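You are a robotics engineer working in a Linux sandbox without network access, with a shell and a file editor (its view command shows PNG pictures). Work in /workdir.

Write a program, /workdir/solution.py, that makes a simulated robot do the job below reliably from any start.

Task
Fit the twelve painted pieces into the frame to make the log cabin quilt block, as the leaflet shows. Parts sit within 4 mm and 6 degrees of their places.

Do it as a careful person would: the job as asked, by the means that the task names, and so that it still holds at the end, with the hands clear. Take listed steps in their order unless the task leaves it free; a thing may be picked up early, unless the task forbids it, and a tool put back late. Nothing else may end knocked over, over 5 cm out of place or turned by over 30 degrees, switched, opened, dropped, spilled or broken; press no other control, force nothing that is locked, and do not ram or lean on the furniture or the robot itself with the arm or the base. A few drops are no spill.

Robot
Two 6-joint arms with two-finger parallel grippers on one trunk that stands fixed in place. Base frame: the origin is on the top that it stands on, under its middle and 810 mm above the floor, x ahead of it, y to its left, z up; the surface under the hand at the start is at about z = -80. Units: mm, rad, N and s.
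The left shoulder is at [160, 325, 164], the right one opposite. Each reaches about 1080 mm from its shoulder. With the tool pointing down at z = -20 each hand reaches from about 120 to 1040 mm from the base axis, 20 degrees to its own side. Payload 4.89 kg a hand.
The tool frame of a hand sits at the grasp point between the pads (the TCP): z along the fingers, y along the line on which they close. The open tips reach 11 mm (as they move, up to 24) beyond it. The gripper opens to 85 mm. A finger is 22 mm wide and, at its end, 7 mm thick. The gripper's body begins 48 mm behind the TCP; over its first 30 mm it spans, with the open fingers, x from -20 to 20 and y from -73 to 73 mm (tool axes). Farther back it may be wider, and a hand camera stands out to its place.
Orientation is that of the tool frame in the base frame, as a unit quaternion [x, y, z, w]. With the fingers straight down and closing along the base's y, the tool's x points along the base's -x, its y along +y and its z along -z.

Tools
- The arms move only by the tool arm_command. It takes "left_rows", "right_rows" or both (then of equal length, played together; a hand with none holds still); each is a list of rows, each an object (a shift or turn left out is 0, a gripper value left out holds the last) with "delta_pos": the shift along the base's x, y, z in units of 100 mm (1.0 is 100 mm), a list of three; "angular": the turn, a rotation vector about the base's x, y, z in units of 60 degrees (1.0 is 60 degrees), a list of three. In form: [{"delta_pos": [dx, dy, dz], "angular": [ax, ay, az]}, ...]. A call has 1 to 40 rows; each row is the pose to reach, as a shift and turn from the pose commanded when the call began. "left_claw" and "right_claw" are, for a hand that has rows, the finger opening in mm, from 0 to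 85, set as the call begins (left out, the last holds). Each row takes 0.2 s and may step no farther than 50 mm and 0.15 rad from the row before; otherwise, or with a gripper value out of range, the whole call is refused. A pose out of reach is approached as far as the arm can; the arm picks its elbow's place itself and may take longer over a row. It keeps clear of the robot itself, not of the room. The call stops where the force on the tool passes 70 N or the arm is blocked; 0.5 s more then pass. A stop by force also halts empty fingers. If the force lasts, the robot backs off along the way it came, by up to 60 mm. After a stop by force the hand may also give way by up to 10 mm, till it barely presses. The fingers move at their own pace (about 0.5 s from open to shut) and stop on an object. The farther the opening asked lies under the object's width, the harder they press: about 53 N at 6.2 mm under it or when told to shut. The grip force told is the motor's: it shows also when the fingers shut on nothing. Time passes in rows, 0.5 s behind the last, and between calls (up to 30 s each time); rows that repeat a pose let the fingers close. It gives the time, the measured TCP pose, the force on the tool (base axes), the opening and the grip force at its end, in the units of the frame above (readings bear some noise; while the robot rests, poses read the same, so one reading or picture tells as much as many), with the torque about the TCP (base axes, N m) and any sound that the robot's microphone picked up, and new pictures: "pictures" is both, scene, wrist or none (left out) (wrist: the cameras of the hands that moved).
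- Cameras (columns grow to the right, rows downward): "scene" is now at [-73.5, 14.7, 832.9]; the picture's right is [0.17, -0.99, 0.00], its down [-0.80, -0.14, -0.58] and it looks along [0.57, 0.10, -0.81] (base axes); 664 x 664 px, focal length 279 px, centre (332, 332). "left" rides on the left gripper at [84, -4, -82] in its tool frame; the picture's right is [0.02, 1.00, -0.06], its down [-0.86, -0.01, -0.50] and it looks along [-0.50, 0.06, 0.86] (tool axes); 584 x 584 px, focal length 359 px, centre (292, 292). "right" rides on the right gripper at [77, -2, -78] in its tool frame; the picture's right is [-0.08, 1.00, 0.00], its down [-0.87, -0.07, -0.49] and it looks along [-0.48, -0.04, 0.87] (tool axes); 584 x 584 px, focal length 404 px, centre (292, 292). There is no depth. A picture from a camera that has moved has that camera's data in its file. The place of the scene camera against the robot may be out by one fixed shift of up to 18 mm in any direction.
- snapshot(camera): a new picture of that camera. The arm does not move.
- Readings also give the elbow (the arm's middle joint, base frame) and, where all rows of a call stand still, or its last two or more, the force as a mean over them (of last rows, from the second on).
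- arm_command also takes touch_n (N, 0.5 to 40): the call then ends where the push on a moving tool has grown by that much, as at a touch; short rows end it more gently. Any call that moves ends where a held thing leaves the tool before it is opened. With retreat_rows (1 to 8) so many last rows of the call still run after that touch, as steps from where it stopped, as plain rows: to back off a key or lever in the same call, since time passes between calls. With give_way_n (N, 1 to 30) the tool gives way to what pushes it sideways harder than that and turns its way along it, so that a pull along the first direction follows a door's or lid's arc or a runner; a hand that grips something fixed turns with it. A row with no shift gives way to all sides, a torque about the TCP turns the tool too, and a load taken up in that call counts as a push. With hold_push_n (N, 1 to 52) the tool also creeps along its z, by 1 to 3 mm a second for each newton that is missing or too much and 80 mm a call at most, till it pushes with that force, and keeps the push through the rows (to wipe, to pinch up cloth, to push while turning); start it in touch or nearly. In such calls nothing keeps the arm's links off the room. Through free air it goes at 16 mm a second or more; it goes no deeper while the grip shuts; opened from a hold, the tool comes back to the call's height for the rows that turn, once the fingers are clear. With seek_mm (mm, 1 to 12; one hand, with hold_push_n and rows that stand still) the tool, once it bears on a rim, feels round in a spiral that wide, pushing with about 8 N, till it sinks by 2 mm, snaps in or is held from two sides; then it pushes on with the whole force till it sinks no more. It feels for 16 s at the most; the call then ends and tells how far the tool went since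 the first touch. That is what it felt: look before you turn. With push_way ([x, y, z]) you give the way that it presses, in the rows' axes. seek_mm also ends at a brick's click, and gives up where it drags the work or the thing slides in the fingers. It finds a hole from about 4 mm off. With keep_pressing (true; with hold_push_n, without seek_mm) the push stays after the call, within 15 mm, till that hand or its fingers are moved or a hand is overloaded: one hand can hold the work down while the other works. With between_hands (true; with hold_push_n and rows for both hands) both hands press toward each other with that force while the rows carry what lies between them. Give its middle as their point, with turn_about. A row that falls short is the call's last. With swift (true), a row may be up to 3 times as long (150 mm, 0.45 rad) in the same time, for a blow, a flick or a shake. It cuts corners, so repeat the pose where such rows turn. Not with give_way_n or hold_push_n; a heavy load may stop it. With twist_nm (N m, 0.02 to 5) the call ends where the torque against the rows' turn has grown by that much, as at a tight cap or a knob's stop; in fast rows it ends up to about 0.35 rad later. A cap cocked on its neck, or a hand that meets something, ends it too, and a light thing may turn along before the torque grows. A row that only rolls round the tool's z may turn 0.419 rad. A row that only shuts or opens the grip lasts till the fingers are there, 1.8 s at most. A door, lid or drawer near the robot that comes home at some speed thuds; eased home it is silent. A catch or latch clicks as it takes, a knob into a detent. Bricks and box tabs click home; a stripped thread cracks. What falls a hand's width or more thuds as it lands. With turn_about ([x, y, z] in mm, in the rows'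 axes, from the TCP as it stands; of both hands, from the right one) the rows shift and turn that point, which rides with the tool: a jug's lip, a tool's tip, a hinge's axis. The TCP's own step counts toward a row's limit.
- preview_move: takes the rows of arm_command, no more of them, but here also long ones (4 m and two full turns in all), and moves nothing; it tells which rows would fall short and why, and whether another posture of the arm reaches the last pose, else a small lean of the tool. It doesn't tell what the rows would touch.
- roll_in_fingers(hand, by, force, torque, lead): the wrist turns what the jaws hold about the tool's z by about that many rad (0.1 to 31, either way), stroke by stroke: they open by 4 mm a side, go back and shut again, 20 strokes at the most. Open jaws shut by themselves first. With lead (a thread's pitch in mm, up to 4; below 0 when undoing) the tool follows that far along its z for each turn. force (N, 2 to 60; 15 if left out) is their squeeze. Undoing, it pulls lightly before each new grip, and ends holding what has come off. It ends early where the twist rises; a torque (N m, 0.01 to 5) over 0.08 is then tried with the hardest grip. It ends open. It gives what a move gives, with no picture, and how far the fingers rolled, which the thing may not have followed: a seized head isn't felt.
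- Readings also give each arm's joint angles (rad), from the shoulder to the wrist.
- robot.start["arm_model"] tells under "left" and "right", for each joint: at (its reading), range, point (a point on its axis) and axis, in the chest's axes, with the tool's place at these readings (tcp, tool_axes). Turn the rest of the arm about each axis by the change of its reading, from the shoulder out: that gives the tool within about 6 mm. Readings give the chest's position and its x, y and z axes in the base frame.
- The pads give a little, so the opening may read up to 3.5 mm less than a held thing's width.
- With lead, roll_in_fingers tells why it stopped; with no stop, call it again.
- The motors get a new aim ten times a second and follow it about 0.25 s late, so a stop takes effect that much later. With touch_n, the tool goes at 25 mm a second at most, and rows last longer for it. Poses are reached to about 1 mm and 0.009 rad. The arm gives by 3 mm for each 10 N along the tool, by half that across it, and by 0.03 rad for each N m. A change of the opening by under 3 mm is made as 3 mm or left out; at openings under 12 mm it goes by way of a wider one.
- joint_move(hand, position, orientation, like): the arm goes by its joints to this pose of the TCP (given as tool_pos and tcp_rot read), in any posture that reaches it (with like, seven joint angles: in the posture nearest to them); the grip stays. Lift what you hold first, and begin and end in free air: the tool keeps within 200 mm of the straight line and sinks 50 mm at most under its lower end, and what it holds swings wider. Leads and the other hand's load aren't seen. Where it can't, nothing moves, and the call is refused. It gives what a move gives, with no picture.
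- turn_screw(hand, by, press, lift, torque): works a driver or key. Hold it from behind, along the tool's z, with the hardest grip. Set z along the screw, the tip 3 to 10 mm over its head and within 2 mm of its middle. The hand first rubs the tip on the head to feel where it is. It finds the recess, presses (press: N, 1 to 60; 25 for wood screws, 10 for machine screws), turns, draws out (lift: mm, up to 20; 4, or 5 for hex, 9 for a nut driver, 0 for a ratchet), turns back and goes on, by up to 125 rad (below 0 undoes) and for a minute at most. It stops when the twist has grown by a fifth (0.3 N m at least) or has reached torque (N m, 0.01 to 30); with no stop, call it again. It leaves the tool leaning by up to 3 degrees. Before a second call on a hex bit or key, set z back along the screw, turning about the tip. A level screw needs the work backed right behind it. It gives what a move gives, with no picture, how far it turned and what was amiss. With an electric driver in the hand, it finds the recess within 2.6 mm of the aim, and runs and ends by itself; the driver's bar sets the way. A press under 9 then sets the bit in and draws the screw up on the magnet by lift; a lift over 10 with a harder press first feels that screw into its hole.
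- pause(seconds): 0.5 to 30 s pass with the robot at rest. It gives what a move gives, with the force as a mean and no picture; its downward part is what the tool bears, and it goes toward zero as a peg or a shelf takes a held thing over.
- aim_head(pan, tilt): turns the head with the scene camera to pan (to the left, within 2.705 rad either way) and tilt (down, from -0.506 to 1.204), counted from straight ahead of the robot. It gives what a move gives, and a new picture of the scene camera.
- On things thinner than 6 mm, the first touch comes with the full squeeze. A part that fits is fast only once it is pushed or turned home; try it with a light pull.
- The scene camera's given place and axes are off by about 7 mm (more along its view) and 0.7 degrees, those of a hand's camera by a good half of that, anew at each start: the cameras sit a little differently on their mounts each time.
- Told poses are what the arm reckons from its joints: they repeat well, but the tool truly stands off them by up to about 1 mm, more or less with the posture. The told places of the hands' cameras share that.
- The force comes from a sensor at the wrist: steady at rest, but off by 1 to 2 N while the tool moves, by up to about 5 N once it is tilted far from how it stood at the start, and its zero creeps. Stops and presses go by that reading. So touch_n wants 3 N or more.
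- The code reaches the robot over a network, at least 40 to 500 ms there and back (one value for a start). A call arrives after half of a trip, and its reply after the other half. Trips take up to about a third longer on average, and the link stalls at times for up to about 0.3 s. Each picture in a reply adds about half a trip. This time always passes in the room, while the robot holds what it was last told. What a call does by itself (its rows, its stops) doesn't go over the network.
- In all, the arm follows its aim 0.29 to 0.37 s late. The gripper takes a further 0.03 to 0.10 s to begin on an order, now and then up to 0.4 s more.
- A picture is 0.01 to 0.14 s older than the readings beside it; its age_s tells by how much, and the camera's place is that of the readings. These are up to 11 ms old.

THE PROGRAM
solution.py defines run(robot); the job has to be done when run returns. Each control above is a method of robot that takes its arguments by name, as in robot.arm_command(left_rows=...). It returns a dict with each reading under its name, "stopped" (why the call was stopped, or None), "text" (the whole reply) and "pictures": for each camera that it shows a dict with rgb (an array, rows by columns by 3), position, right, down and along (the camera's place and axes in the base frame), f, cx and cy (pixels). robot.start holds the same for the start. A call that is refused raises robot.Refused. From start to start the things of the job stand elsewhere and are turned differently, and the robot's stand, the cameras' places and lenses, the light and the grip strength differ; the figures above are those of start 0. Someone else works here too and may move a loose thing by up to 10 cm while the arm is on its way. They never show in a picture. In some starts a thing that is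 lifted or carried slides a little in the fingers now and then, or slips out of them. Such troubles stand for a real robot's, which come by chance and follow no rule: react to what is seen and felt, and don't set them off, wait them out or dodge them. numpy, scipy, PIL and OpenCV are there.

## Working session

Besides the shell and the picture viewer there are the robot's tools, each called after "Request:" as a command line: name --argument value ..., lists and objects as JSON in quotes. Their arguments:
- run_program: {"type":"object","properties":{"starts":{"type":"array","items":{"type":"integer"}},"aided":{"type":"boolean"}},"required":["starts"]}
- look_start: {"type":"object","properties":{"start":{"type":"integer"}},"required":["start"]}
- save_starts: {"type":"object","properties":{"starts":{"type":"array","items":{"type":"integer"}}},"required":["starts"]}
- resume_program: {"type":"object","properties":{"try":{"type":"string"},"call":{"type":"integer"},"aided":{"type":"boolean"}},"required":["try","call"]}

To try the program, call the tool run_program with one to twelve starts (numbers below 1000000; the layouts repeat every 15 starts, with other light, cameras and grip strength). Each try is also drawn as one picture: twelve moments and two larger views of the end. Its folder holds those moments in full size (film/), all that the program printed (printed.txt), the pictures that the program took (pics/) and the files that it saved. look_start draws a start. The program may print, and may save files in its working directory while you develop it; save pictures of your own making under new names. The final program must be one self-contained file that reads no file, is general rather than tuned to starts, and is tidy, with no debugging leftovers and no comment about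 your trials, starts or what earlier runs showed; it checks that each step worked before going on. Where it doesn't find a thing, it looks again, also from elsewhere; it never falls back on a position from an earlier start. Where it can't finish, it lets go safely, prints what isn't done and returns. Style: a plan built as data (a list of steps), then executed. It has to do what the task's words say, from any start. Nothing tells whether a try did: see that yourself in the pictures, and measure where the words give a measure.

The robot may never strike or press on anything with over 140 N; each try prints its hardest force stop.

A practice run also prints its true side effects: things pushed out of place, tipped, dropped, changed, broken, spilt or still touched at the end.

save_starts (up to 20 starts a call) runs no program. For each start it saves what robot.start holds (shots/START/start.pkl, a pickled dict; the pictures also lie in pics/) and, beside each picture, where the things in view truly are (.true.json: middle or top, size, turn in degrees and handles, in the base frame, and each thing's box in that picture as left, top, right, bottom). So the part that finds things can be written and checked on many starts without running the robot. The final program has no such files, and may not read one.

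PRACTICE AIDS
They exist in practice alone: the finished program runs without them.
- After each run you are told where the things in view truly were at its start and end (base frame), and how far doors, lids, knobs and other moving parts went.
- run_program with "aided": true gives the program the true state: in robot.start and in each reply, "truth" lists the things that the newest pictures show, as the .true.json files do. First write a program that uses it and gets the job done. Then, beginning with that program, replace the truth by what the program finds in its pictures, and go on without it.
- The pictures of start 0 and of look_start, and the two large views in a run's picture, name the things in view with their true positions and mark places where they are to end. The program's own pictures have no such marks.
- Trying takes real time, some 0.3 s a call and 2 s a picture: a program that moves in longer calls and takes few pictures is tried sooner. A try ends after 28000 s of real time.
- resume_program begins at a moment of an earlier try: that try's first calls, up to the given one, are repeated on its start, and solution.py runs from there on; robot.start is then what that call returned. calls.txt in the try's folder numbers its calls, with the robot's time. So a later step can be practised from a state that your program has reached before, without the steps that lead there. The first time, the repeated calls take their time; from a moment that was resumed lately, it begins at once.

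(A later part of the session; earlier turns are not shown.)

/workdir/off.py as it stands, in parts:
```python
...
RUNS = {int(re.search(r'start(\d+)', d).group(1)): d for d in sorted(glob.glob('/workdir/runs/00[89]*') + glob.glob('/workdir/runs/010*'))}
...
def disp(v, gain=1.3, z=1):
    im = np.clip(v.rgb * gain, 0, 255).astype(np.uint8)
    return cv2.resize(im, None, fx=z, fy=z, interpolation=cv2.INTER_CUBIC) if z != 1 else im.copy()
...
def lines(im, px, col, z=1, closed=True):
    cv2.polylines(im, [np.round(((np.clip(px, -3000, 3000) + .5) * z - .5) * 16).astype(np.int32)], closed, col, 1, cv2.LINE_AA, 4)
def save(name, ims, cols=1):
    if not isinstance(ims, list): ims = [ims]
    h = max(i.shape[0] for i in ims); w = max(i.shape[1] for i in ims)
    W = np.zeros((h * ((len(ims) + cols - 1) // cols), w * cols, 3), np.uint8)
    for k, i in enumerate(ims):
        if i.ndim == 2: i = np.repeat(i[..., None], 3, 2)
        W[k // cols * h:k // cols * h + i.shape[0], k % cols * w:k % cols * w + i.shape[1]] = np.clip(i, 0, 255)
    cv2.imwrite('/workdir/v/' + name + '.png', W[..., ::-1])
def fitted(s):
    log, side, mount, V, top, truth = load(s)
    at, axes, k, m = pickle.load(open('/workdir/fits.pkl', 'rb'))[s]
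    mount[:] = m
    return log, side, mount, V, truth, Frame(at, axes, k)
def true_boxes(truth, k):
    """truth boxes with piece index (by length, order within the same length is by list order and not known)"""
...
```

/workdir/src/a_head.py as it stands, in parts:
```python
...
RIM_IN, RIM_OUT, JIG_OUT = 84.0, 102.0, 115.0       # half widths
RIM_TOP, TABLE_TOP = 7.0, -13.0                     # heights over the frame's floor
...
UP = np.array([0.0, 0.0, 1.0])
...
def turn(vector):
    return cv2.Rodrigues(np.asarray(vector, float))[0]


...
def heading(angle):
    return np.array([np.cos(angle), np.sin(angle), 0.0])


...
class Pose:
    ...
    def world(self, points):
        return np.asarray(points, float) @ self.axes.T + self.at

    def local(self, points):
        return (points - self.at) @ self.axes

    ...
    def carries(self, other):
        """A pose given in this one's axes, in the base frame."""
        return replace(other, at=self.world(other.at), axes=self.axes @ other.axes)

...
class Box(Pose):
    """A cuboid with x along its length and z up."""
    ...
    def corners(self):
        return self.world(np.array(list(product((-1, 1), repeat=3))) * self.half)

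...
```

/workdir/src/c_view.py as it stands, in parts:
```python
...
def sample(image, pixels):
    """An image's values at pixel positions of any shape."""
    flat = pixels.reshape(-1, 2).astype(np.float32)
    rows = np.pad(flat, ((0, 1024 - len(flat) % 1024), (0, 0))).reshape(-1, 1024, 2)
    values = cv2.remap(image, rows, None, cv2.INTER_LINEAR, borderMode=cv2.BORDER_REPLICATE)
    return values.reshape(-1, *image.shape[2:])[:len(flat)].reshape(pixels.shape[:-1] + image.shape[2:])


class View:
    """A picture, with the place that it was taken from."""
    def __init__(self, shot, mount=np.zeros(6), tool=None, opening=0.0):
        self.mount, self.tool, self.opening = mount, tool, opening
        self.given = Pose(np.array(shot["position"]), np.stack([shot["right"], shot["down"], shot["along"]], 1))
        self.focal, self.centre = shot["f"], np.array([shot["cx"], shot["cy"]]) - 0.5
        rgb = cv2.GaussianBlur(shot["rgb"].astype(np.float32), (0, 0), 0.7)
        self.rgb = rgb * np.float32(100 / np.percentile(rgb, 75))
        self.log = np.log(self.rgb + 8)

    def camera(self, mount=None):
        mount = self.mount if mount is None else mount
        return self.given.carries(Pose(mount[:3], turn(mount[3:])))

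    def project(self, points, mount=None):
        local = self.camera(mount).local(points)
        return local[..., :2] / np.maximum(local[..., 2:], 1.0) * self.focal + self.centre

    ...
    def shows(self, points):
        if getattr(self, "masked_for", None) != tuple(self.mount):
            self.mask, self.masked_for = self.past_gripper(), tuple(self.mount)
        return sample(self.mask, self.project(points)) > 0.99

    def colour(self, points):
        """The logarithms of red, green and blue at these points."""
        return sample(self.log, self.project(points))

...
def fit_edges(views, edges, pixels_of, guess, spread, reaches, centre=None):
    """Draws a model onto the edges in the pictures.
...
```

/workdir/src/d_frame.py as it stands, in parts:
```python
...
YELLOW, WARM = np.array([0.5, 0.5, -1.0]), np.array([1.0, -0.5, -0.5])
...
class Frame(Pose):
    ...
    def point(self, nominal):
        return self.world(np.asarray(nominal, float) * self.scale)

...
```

View /workdir/v/a.png

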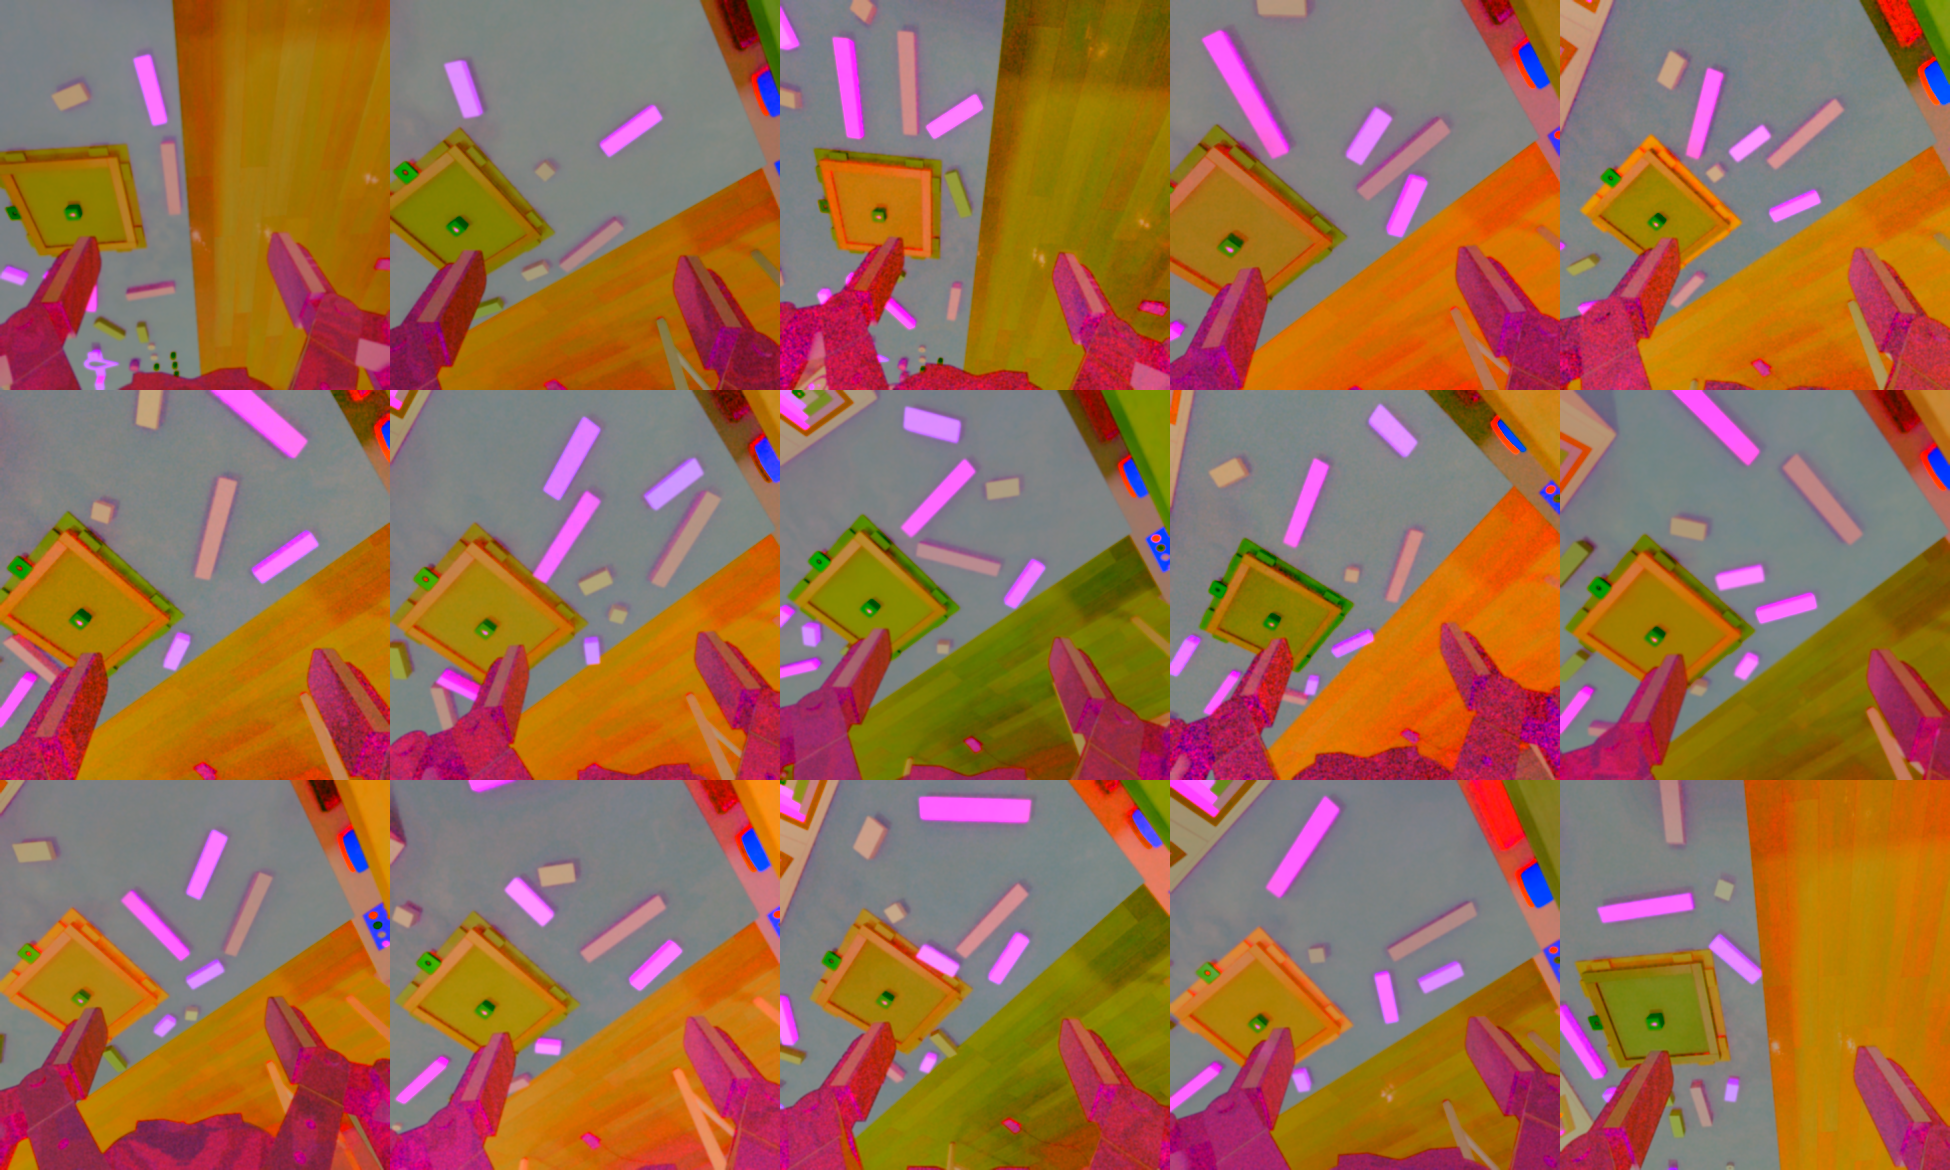

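```bash
cd /workdir && cat > t9.py <<'EOF'
from off import *
ims=[]
for s in list(RUNS)[:6]:
    log, side, mount, V, truth, frame = fitted(s)
    t=[t for t in truth if t['name']=='block leaflet'][0]
    b=Box(np.array(t['centre']),turn(UP*np.radians(t['yaw'])),np.array(t['size'])/2)
    L=t['size'][0]
    print(s,np.array(t['size'])/L,L/frame.scale)
    q=b.world([[-L/2,-b.half[1],-b.half[2]],[L/2,-b.half[1],-b.half[2]],[L/2,-b.half[1]+.315*L,b.half[2]],[-L/2,-b.half[1]+.315*L,b.half[2]]])
    q2=b.world([[-L/2,-b.half[1],-b.half[2]],[L/2,-b.half[1],-b.half[2]],[L/2,b.half[1],b.half[2]],[-L/2,b.half[1],b.half[2]]])
    for v in (View(log[0][2]['pictures']['scene']),V[5]):
        im=disp(v); lines(im,v.project(q),(255,0,0)); lines(im,v.project(q2),(0,255,0)); ims.append(cv2.resize(im,(480,480),interpolation=cv2.INTER_AREA))
save('a',ims,4)
EOF
python3 t9.py
```

```text
0 [1.   0.46 0.63] 446.8184810704597
6 [1.   0.46 0.63] 483.9582173494069
16 [1.   0.46 0.63] 447.80665998051643
17 [1.   0.46 0.63] 398.7949013426883
18 [1.   0.46 0.63] 458.57321887484204
19 [1.   0.46 0.63] 459.14882852907635
```

View /workdir/v/a.png

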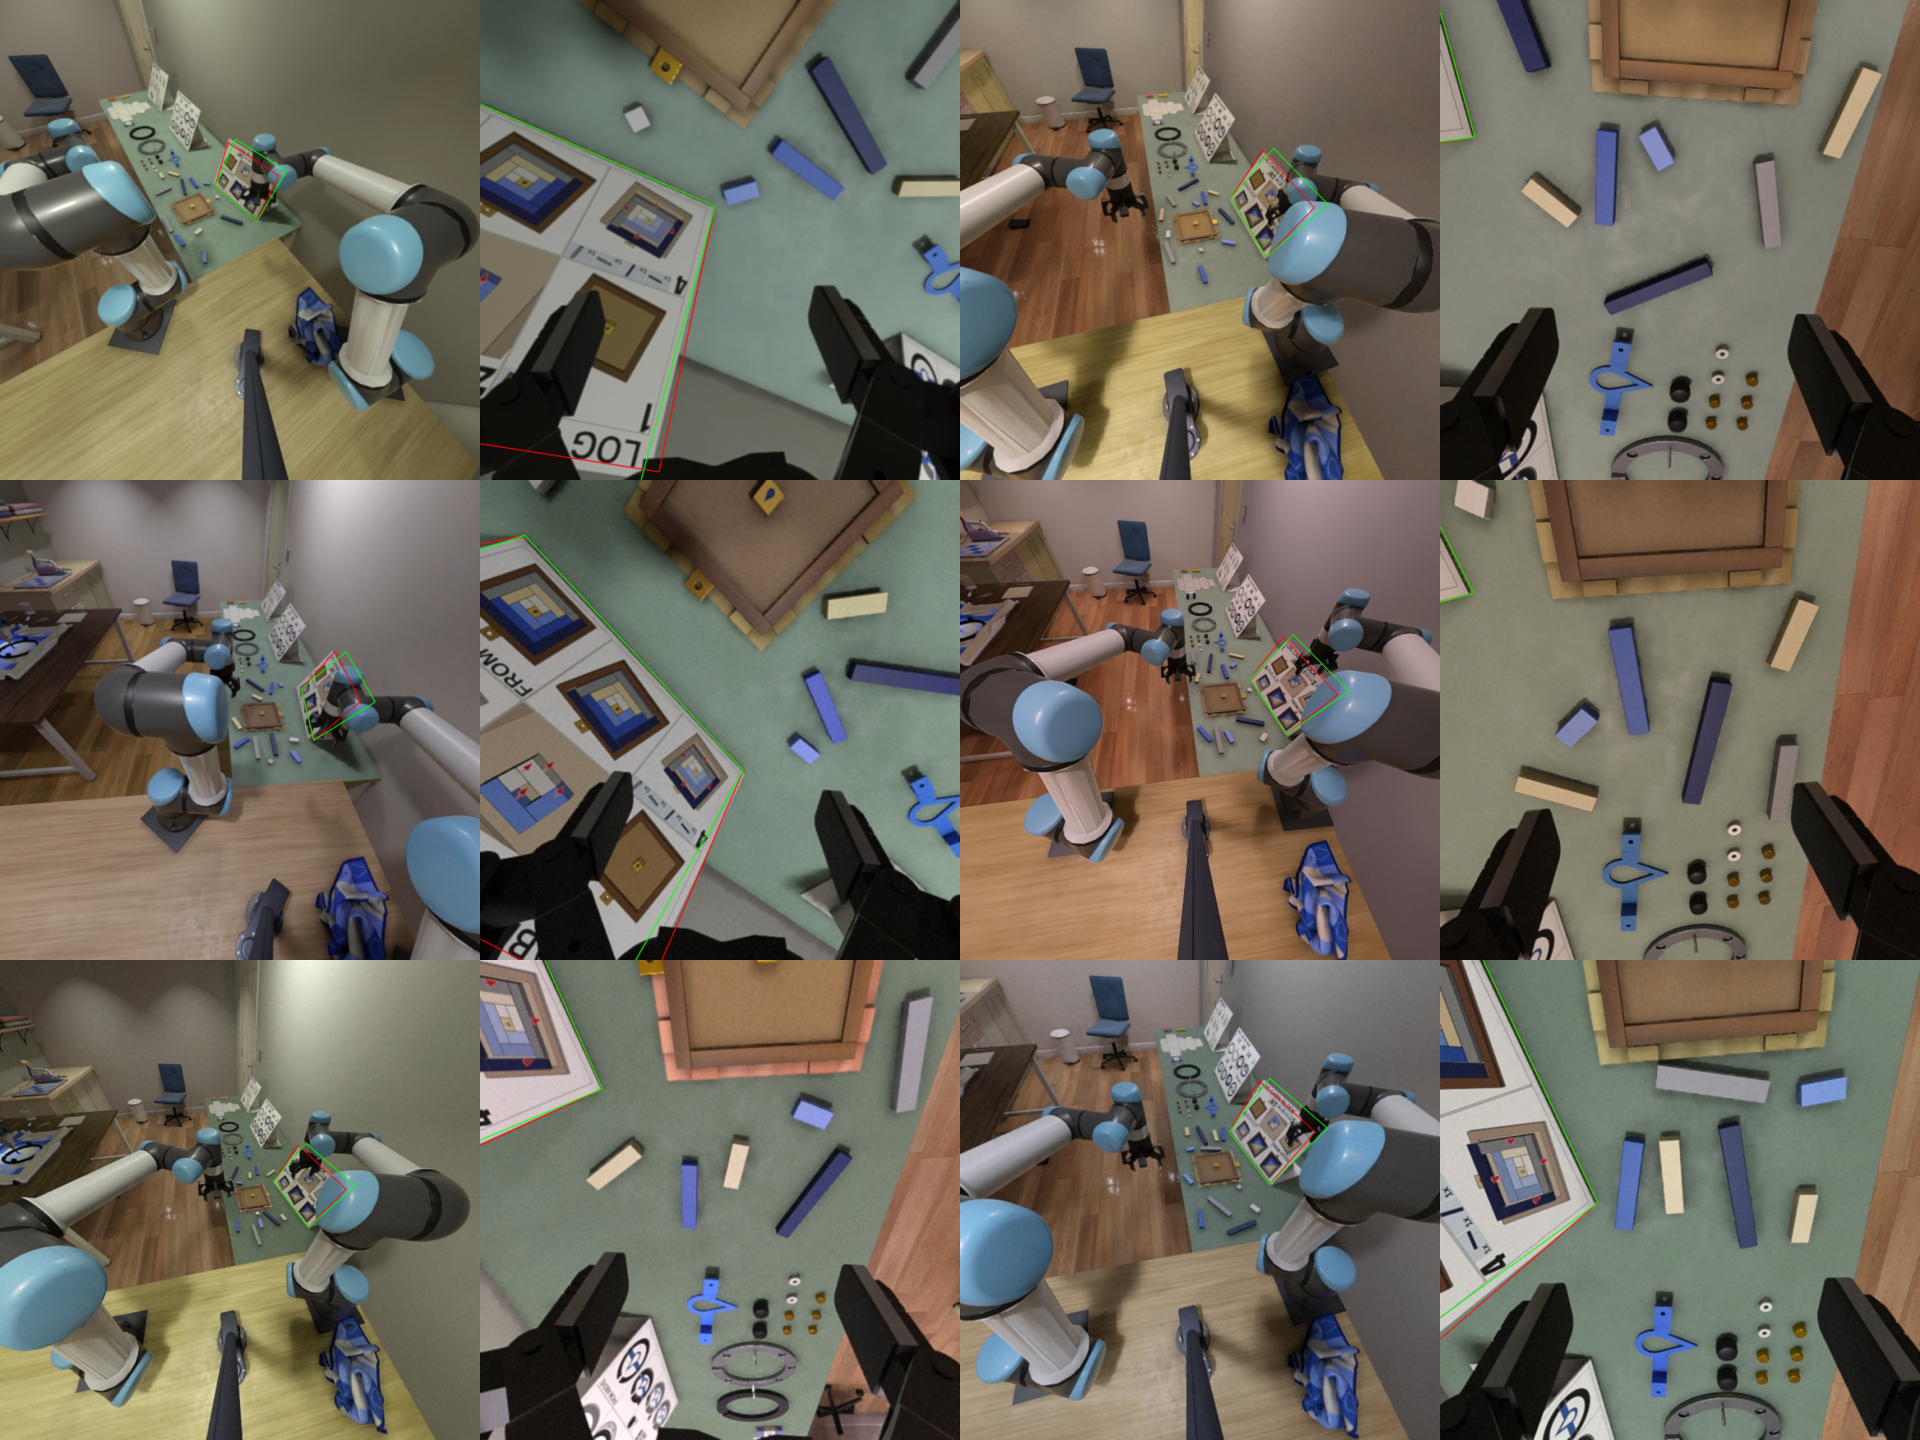

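```bash
cd /workdir && cat > t9.py <<'EOF'
from off import *
ims=[]
for s in list(RUNS):
    log, side, mount, V, truth, frame = fitted(s)
    t=[t for t in truth if t['name']=='block leaflet'][0]
    b=Box(np.array(t['centre']),turn(UP*np.radians(t['yaw'])),np.array(t['size'])/2)
    L=t['size'][0]
    u,w=np.meshgrid(np.linspace(-.52,.52,480)*L,np.linspace(.8,-.02,378)*L)
    P=b.world(np.stack([u,-b.half[1]+w*np.cos(.96),-b.half[2]+2+w*np.sin(.96)],-1))
    acc=0;ws=1e-30
    for v in V:
        wt=(v.shows(P)*(v.camera().local(P)[...,2]>50)/np.linalg.norm(P-v.camera().at,axis=-1)**6)[...,None]
        acc=acc+wt*sample(v.rgb,v.project(P));ws=ws+wt
    ims.append(acc/ws*1.3)
save('a',ims,4)
EOF
python3 t9.py
```

```text
(no output)
```

View /workdir/v/a.png

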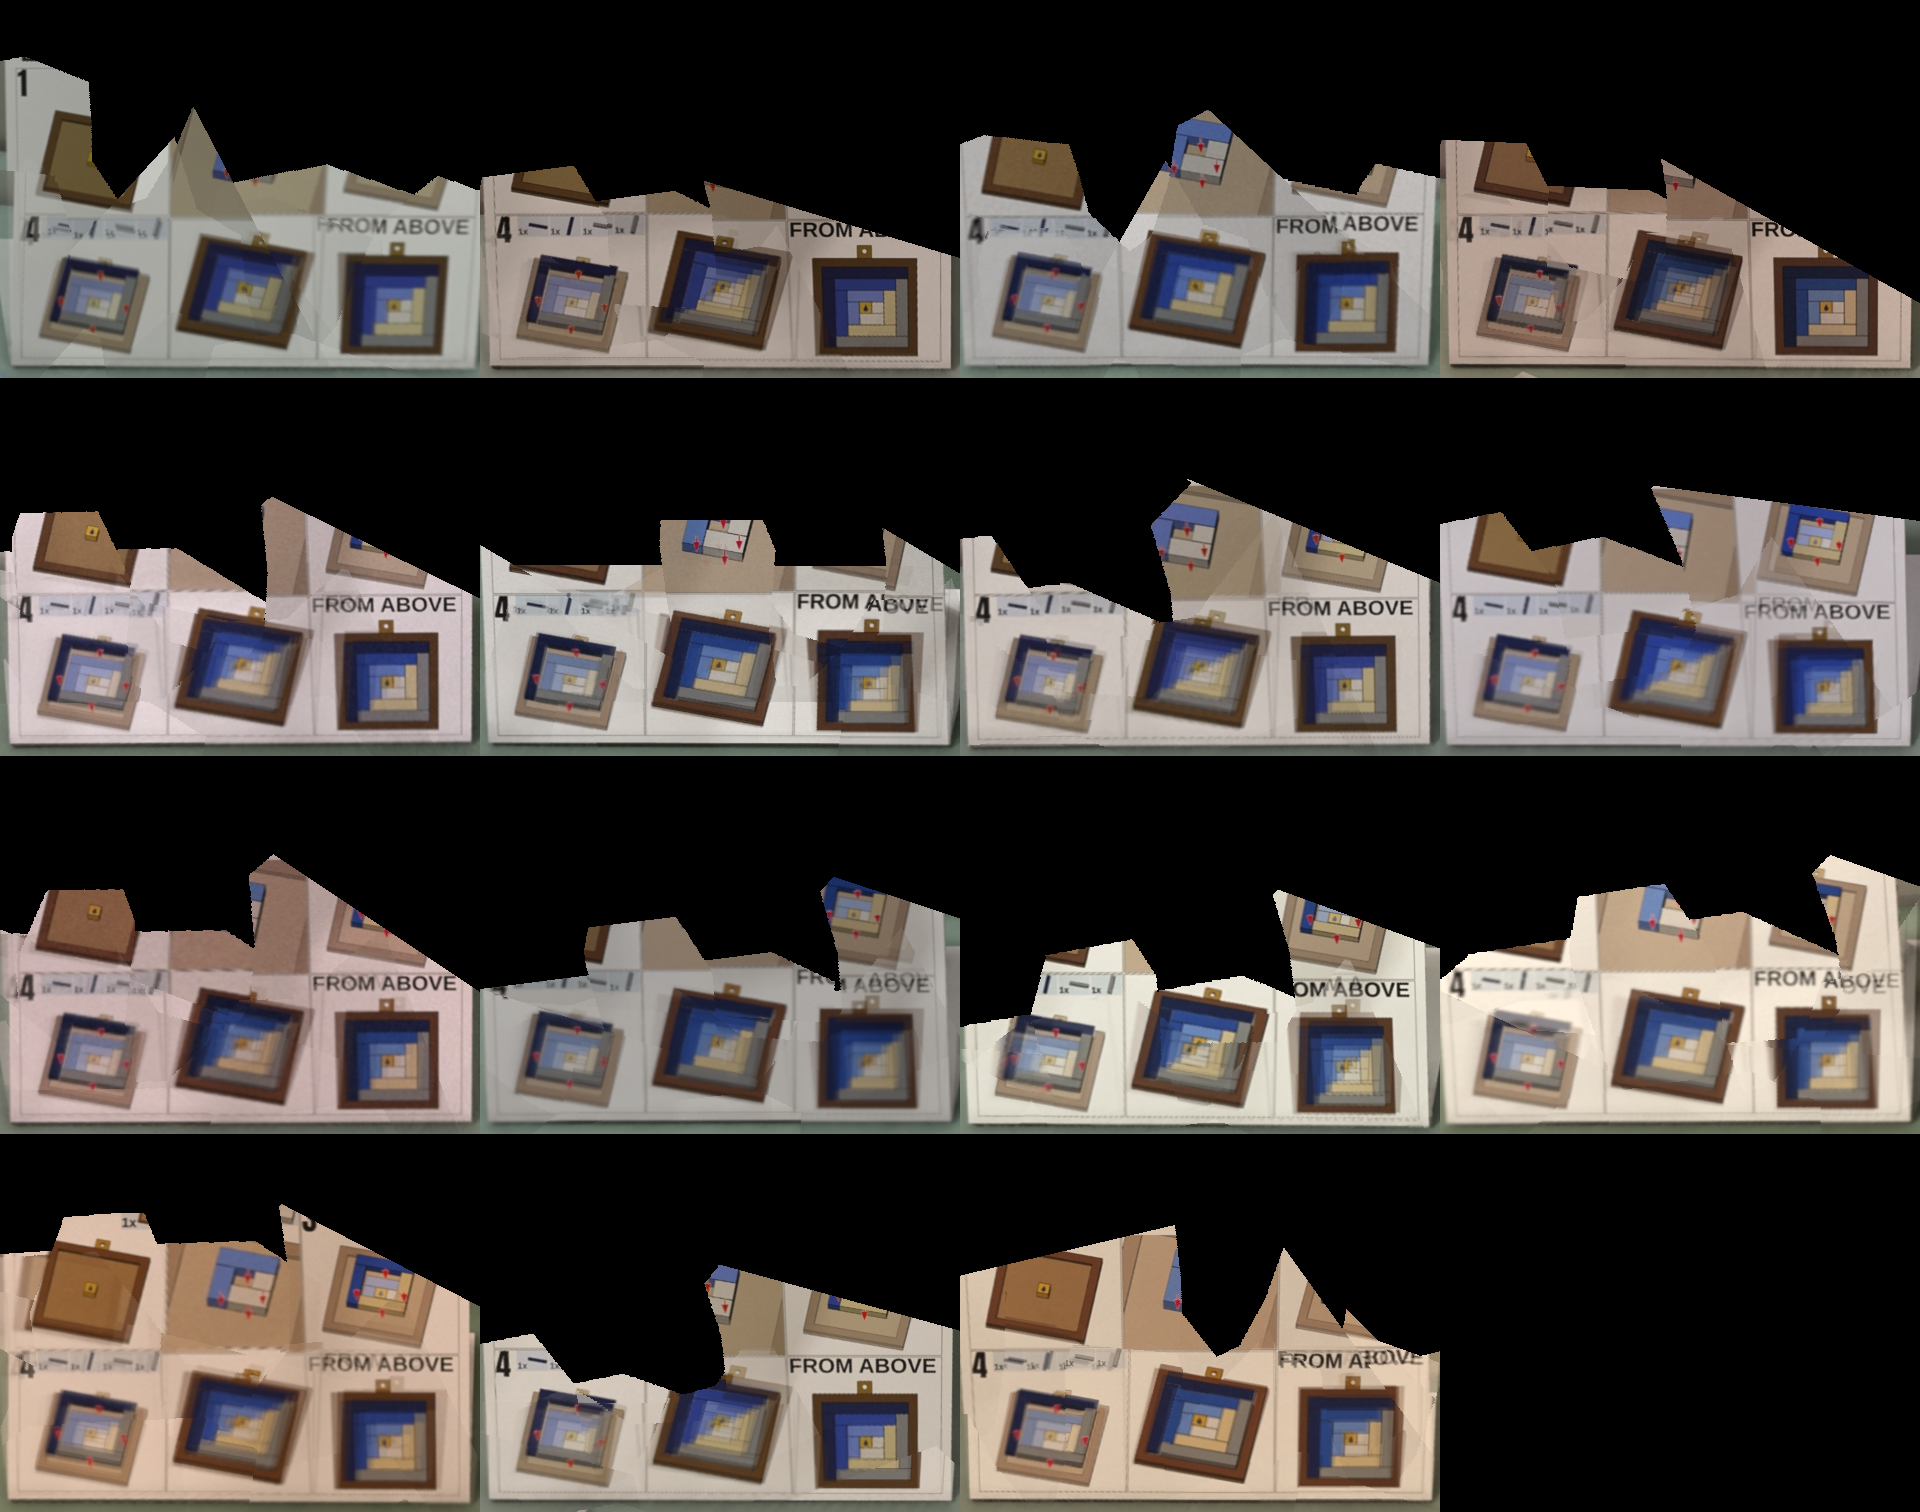

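```bash
cd /workdir && cat >> src/d_frame.py <<'EOF'


def face_hanger(frame, views):
    """The frame with its y axis toward the hanger, a brass tab with a hole. None if that isn't clear."""
    tab = np.array([[x, y, -5] for x in (-10, 10) for y in (116, 120, 124)], float)
    hole, beside = tab * [0.1, 0, 1] + [0, 116, 0], tab * [2, 1, 1]
    turned = [replace(frame, axes=turn(UP * quarter * np.pi / 2) @ frame.axes) for quarter in range(4)]
    scores = []
    for trial in turned:
        signs = [0.0]
        for view in views:
            if view.shows(trial.point(beside)).all():
                brass, dark, table = (view.colour(trial.point(points)) for points in (tab, hole, beside))
                signs.append(min(np.median((brass - table) @ YELLOW), np.median((brass - dark)[:, 0])))
        scores.append(np.median(signs))
    second, best = np.argsort(scores)[-2:]
    return turned[best] if scores[best] > max(0.12, 2 * scores[second]) else None
EOF
cat > src/e_things.py <<'EOF'
# ---------------------------------------------------------------- the table, the leaflet and the pieces

TINT = np.array([[-0.35, 0, 0.35], [-0.5, 1, -0.5]]).T      # from log colour to blueness and greenness
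LEAFLET_SLOPE, LEAFLET_ASPECT = 0.96, 0.78


def table_tint(frame, views):
    """The table's blueness and greenness, taken from around the frame."""
    square = np.array([heading(angle) for angle in np.arange(0, 2 * np.pi, 0.03)])
    square /= np.abs(square).max(1, keepdims=True)
    points = frame.point(np.vstack([square * (JIG_OUT + gap) for gap in (10, 30, 50)]) + TABLE_TOP * UP)
    return np.median(np.vstack([view.colour(points)[view.shows(points)] for view in views]) @ TINT, axis=0)


def bareness(views, tint, points):
    """For each point, the count of pictures that show bare table there, less those that show something else."""
    total = 0.0
    for view in views:
        off = np.linalg.norm(sample(view.tint, view.project(points)) - tint, axis=-1)
        total = total + view.shows(points) * np.clip((0.045 - off) / 0.015, -1, 1)
    return total


def find_leaflet(frame, views, tint):
    """The leaning leaflet north of the frame, as a box that takes in its stand. None if it isn't seen."""
    def card(distance, yaw):
        axes = frame.axes @ turn(yaw * UP) @ turn([LEAFLET_SLOPE, 0, 0])
        return Pose(frame.world([0, distance, TABLE_TOP * frame.scale]), axes)

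    def profile(cards, xs, ys):
        points = np.array([[c.world([[x, y, 0] for y in ys]) for x in xs] for c in cards])
        return np.clip(bareness(views, tint, points), -1, 1).mean(-1)

    cards = [card(*place) for place in product(np.arange(140, 340, 4.0), np.arange(-0.4, 0.4, 0.02))]
    xs = np.arange(-120, 121, 30.0)
    lower_edge = (profile(cards, xs, [-9, -5, -2]) - profile(cards, xs, [2, 5, 9, 30])).mean(1)
    best = cards[lower_edge.argmax()]
    xs = np.arange(-400, 400, 2.0)
    paper = -np.cumsum(profile([best], xs, [5, 10, 20, 30, 45, 60])[0])
    length = xs[None] - xs[:, None]
    cover = (paper[None] - paper[:, None]) * (length > 360) * (length < 480)
    left, right = xs[list(np.unravel_index(cover.argmax(), cover.shape))]
    if lower_edge.max() < 1.0 or cover.max() < 120:
        return None
    half = np.array([1, LEAFLET_ASPECT, 0.5]) * (right - left) / 2
    return Box(best.world([(left + right) / 2, half[1], -half[2]]), best.axes, half)
EOF
python3 - <<'EOF'
s=open('/workdir/src/c_view.py').read()
s=s.replace("""        self.log = np.log(self.rgb + 8)
""","""        self.log = np.log(self.rgb + 8)
        self.tint = np.log(cv2.GaussianBlur(self.rgb, (0, 0), 1.2) + 4) @ TINT.astype(np.float32)
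""")
open('/workdir/src/c_view.py','w').write(s)
EOF
cat > t10.py <<'EOF'
from off import *
import time
for s in list(RUNS):
    log, side, mount, V, truth, frame = fitted(s)
    f2=face_hanger(replace(frame,axes=turn(UP*np.pi/2)@frame.axes),V[:3])
    t=[t for t in truth if t['name']=='block leaflet'][0]
    b=Box(np.array(t['centre']),turn(UP*np.radians(t['yaw'])),np.array(t['size'])/2)
    tint=table_tint(frame,V[:7])
    t0=time.time()
    l=find_leaflet(frame,V[:7],tint)
    e=[b.local(l.world(l.half*[sx,-1,1]))-b.half*[sx,-1,-1] for sx in (-1,1)]
    print(s,np.allclose(f2.axes,frame.axes),e[0][:2],e[1][:2],b.local(l.world(l.half*[0,1,1]))-b.half*[0,1,1],round(time.time()-t0,1))
EOF
python3 t10.py
```

```text
0 True [-2.15  1.78] [ 7.85 -0.16] [3.71 0.38 8.24] 0.2
6 True [-3.25  7.17] [-2.29  0.7 ] [ 0.12 -0.78  3.78] 0.3
16 True [-14.03   6.47] [-1.06  1.11] [-5.14  4.87 11.26] 0.3
17 True [-4.48  3.8 ] [-0.49 -0.14] [-0.72 -0.82  5.34] 0.2
18 True [-4.58  1.63] [2.41 3.44] [-1.9   0.58  7.29] 0.2
19 True [-14.52   4.1 ] [4.48 2.64] [-4.36  6.52 15.21] 0.2
20 True [-4.01 -0.04] [0.97 3.97] [-3.31 -0.32  6.91] 0.2
22 True [-9.44  4.39] [ 2.53 -0.91] [-1.08  2.55  9.47] 0.2
23 True [-4.05  0.62] [1.95 1.36] [-1.39 -1.02  6.76] 0.2
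24 True [-6.93  0.75] [7.07 3.07] [-0.97  2.79 11.65] 0.2
25 True [-4.66 -1.76] [ 7.34 -0.19] [0.64 0.07 9.66] 0.3
26 True [-8.59 -0.04] [15.41  1.1 ] [ 2.9   7.05 19.35] 0.2
27 True [-4.3  -1.49] [ 0.7  -0.14] [-2.4  -2.99  6.6 ] 0.2
28 True [-6.31  4.71] [-0.32  2.48] [-2.32  1.69  7.14] 0.2
29 True [-3.59  0.17] [3.4  2.84] [-1.29 -0.72  7.94] 0.2
```

```bash
cd /workdir && cat > t11.py <<'EOF'
from off import *
for s in list(RUNS):
    log, side, mount, V, truth, frame = fitted(s)
    t=[t for t in truth if t['name']=='block leaflet'][0]
    b=Box(np.array(t['centre']),turn(UP*np.radians(t['yaw'])),np.array(t['size'])/2)
    P=np.array([[x,0,0] for x in np.linspace(-.9,.9,20)]+[[sx,y,0] for sx in (-1,1) for y in np.linspace(.05,.9,14)]);T=np.array([[1,0,0]]*20+[[0,1,0]]*28,float)
    def pose(x): return b.carries(Pose(b.half*[0,-1,-1]+x[:3],turn(UP*x[3])@turn([x[4],0,0])))
    def edges(x,v):
        p=pose(x);w=p.world(P*x[5]);sh=v.shows(w);return P[sh],w[sh],T[sh]@p.axes.T
    x,sh=fit_edges(V,edges,lambda x,v,k:v.project(pose(x).world(k*x[5])),[0,0,1,0,.98,b.half[0]],[3,3,3,.02,.05,3],[8,6,4,3,2])
    print(s,x[:3],np.degrees(x[3:5]),x[5]-b.half[0],sh)
EOF
python3 t11.py
```

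```text
0 [ 1.52 -0.23  4.22] [-0.46 59.6 ] 0.6287715022318423 0.9902912621359223
6 [ 0.52 -0.8   5.74] [-0.08 59.6 ] -0.15806094664850434 1.0
16 [-3.07  1.43  5.04] [ 0.07 60.06] 1.2980636231581855 0.9481865284974094
17 [-0.41  0.41  5.81] [-0.37 59.78] 0.13721295088879515 1.0
18 [0.79 0.73 5.85] [ 0.45 59.91] 0.17750688754750854 0.9937888198757764
19 [-0.96  0.62  5.61] [-0.24 60.06] -0.20460414883217481 0.9933333333333333
20 [-0.33 -0.82  5.27] [ 0.46 59.44] 0.30682340278761444 0.993103448275862
22 [-1.24 -0.68  4.28] [-0.01 60.02] 0.6308365740174509 1.0
23 [0.87 0.06 5.  ] [ 0.25 59.91] 0.10692091334956899 1.0
24 [0.3  0.42 6.69] [ 0.07 60.08] 0.692785914962883 1.0
25 [-0.7  -1.36  4.12] [-0.25 59.4 ] -0.15180738839572427 1.0
26 [ 0.3  -0.46  5.86] [ 0.34 59.8 ] 0.45776151287606126 1.0
27 [-0.71 -1.04  5.65] [-0.22 59.98] 0.34869133161262766 0.9841269841269841
28 [-0.06  0.29  6.  ] [-0.03 59.43] 0.3192954000749353 1.0
29 [0.42 0.54 5.65] [-0.16 59.97] 0.18012032577868808 1.0
```

```bash
cd /workdir && sed -i 's/^LEAFLET_SLOPE, LEAFLET_ASPECT = .*/LEAFLET_SLOPE, LEAFLET_ASPECT = np.pi \/ 3, 0.72/; s/return Pose(frame.world(\[0, distance, TABLE_TOP \* frame.scale\]), axes)/return Pose(frame.world([0, distance, TABLE_TOP + 5]), axes)/' src/e_things.py && python3 t10.py | cut -c1-90 && cat > t12.py <<'EOF'
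from off import *
M=np.array([[1,1,1],[-1,0,1],[-1,2,-1]],float);M/=np.linalg.norm(M,axis=1,keepdims=True)
ims=[]
for s in list(RUNS):
    log, side, mount, V, truth, frame = fitted(s)
    v=V[9];tint=table_tint(frame,V)
    m=cv2.erode((np.linalg.norm(v.tint-tint,axis=-1)<.03).astype(np.uint8),np.ones((7,7)))>0
    b=cv2.blur(v.rgb,(1,5));d=(np.roll(b,1,1)-b)@M.T
    print(s,1.48*np.median(np.abs(d[m]),0),np.median(np.linalg.norm(d,axis=-1)),np.percentile(np.linalg.norm(d[m],axis=-1),99))
    n,b,t=[q for q in true_boxes(truth,frame.scale) if q[0]==1][0]
    v=min([v for v in V if v.shows(b.corners()).all()],key=lambda v:np.linalg.norm(v.camera().at-b.at))
    ims.append(cv2.resize(cv2.getRectSubPix(disp(v),(70,70),tuple(v.project(b.at))),None,fx=4,fy=4,interpolation=cv2.INTER_CUBIC))
save('a',ims,5)
EOF
python3 t12.py
```

```text
0 True [-0.15  1.77] [ 3.85 -0.14] [  2.54 -38.98   2.03] 0.2
6 True [ 2.44 -0.15] [-0.57  2.36] [  0.03 -44.33  -1.6 ] 0.2
16 True [-7.52  2.43] [-2.55 -2.84] [ -3.14 -41.65   4.07] 0.2
17 True [-1.23 -0.16] [-1.25 -4.06] [  0.17 -43.76   2.1 ] 0.2
18 True [-1.28 -2.29] [13.71 -0.45] [  5.55 -38.53   9.71] 0.2
19 True [-3.4   0.17] [ 7.6  -1.27] [  2.62 -41.51   7.76] 0.2
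20 True [-0.21 -4.  ] [-1.23 -0.05] [ -2.14 -41.75   2.66] 0.2
22 True [-4.46  0.45] [ 3.51 -4.79] [  1.41 -37.9    6.07] 0.2
23 True [-0.45 -3.36] [-0.45 -2.62] [ -0.71 -43.67   1.37] 0.2
24 True [-0.83 -3.22] [ 9.17 -0.92] [  3.34 -42.63   7.38] 0.2
25 True [-0.66 -1.74] [ 7.34 -0.19] [  2.78 -39.45   4.57] 0.2
26 True [-0.42 -4.02] [17.58 -2.89] [  8.18 -38.05  14.08] 0.2
27 True [-4.28  0.75] [ 0.66 -5.94] [  0.6  -39.9    5.84] 0.2
28 True [-0.41  0.68] [-0.42 -1.52] [  0.37 -44.14   1.16] 0.2
29 True [ 2.11 -3.78] [ 1.1  -1.16] [  0.66 -47.76   0.97] 0.2
0 [0.66 0.15 0.15] 0.6522122953609208 5.7690517760166955
6 [0.71 0.18 0.18] 0.6638977237046269 4.516563246820256
16 [1.42 0.33 0.34] 1.2614430523437923 6.6324701334327365
17 [1.06 0.27 0.26] 0.9386773709954872 6.178804209139019
18 [1.51 0.4  0.39] 1.3922817276560893 4.620314441198154
19 [1.41 0.36 0.37] 1.2775487281757834 5.431240552357982
20 [1.02 0.26 0.26] 0.9343856293970582 4.1412576509007035
22 [0.72 0.17 0.17] 0.7189316651627287 5.718684884084064
23 [1.71 0.44 0.43] 1.4716733011603926 4.992409647985775
24 [0.67 0.15 0.16] 0.604587378973273 8.301349869376383
25 [0.76 0.2  0.2 ] 0.7310682969214619 6.518449033522013
26 [0.98 0.25 0.26] 0.933435534501335 4.88034487243517
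27 [0.88 0.22 0.22] 0.8358401303180496 3.9163478699635417
28 [0.82 0.19 0.19] 0.7440923057926758 4.511577836603544
29 [1.11 0.26 0.25] 1.0477106191433085 8.314141773697466
```

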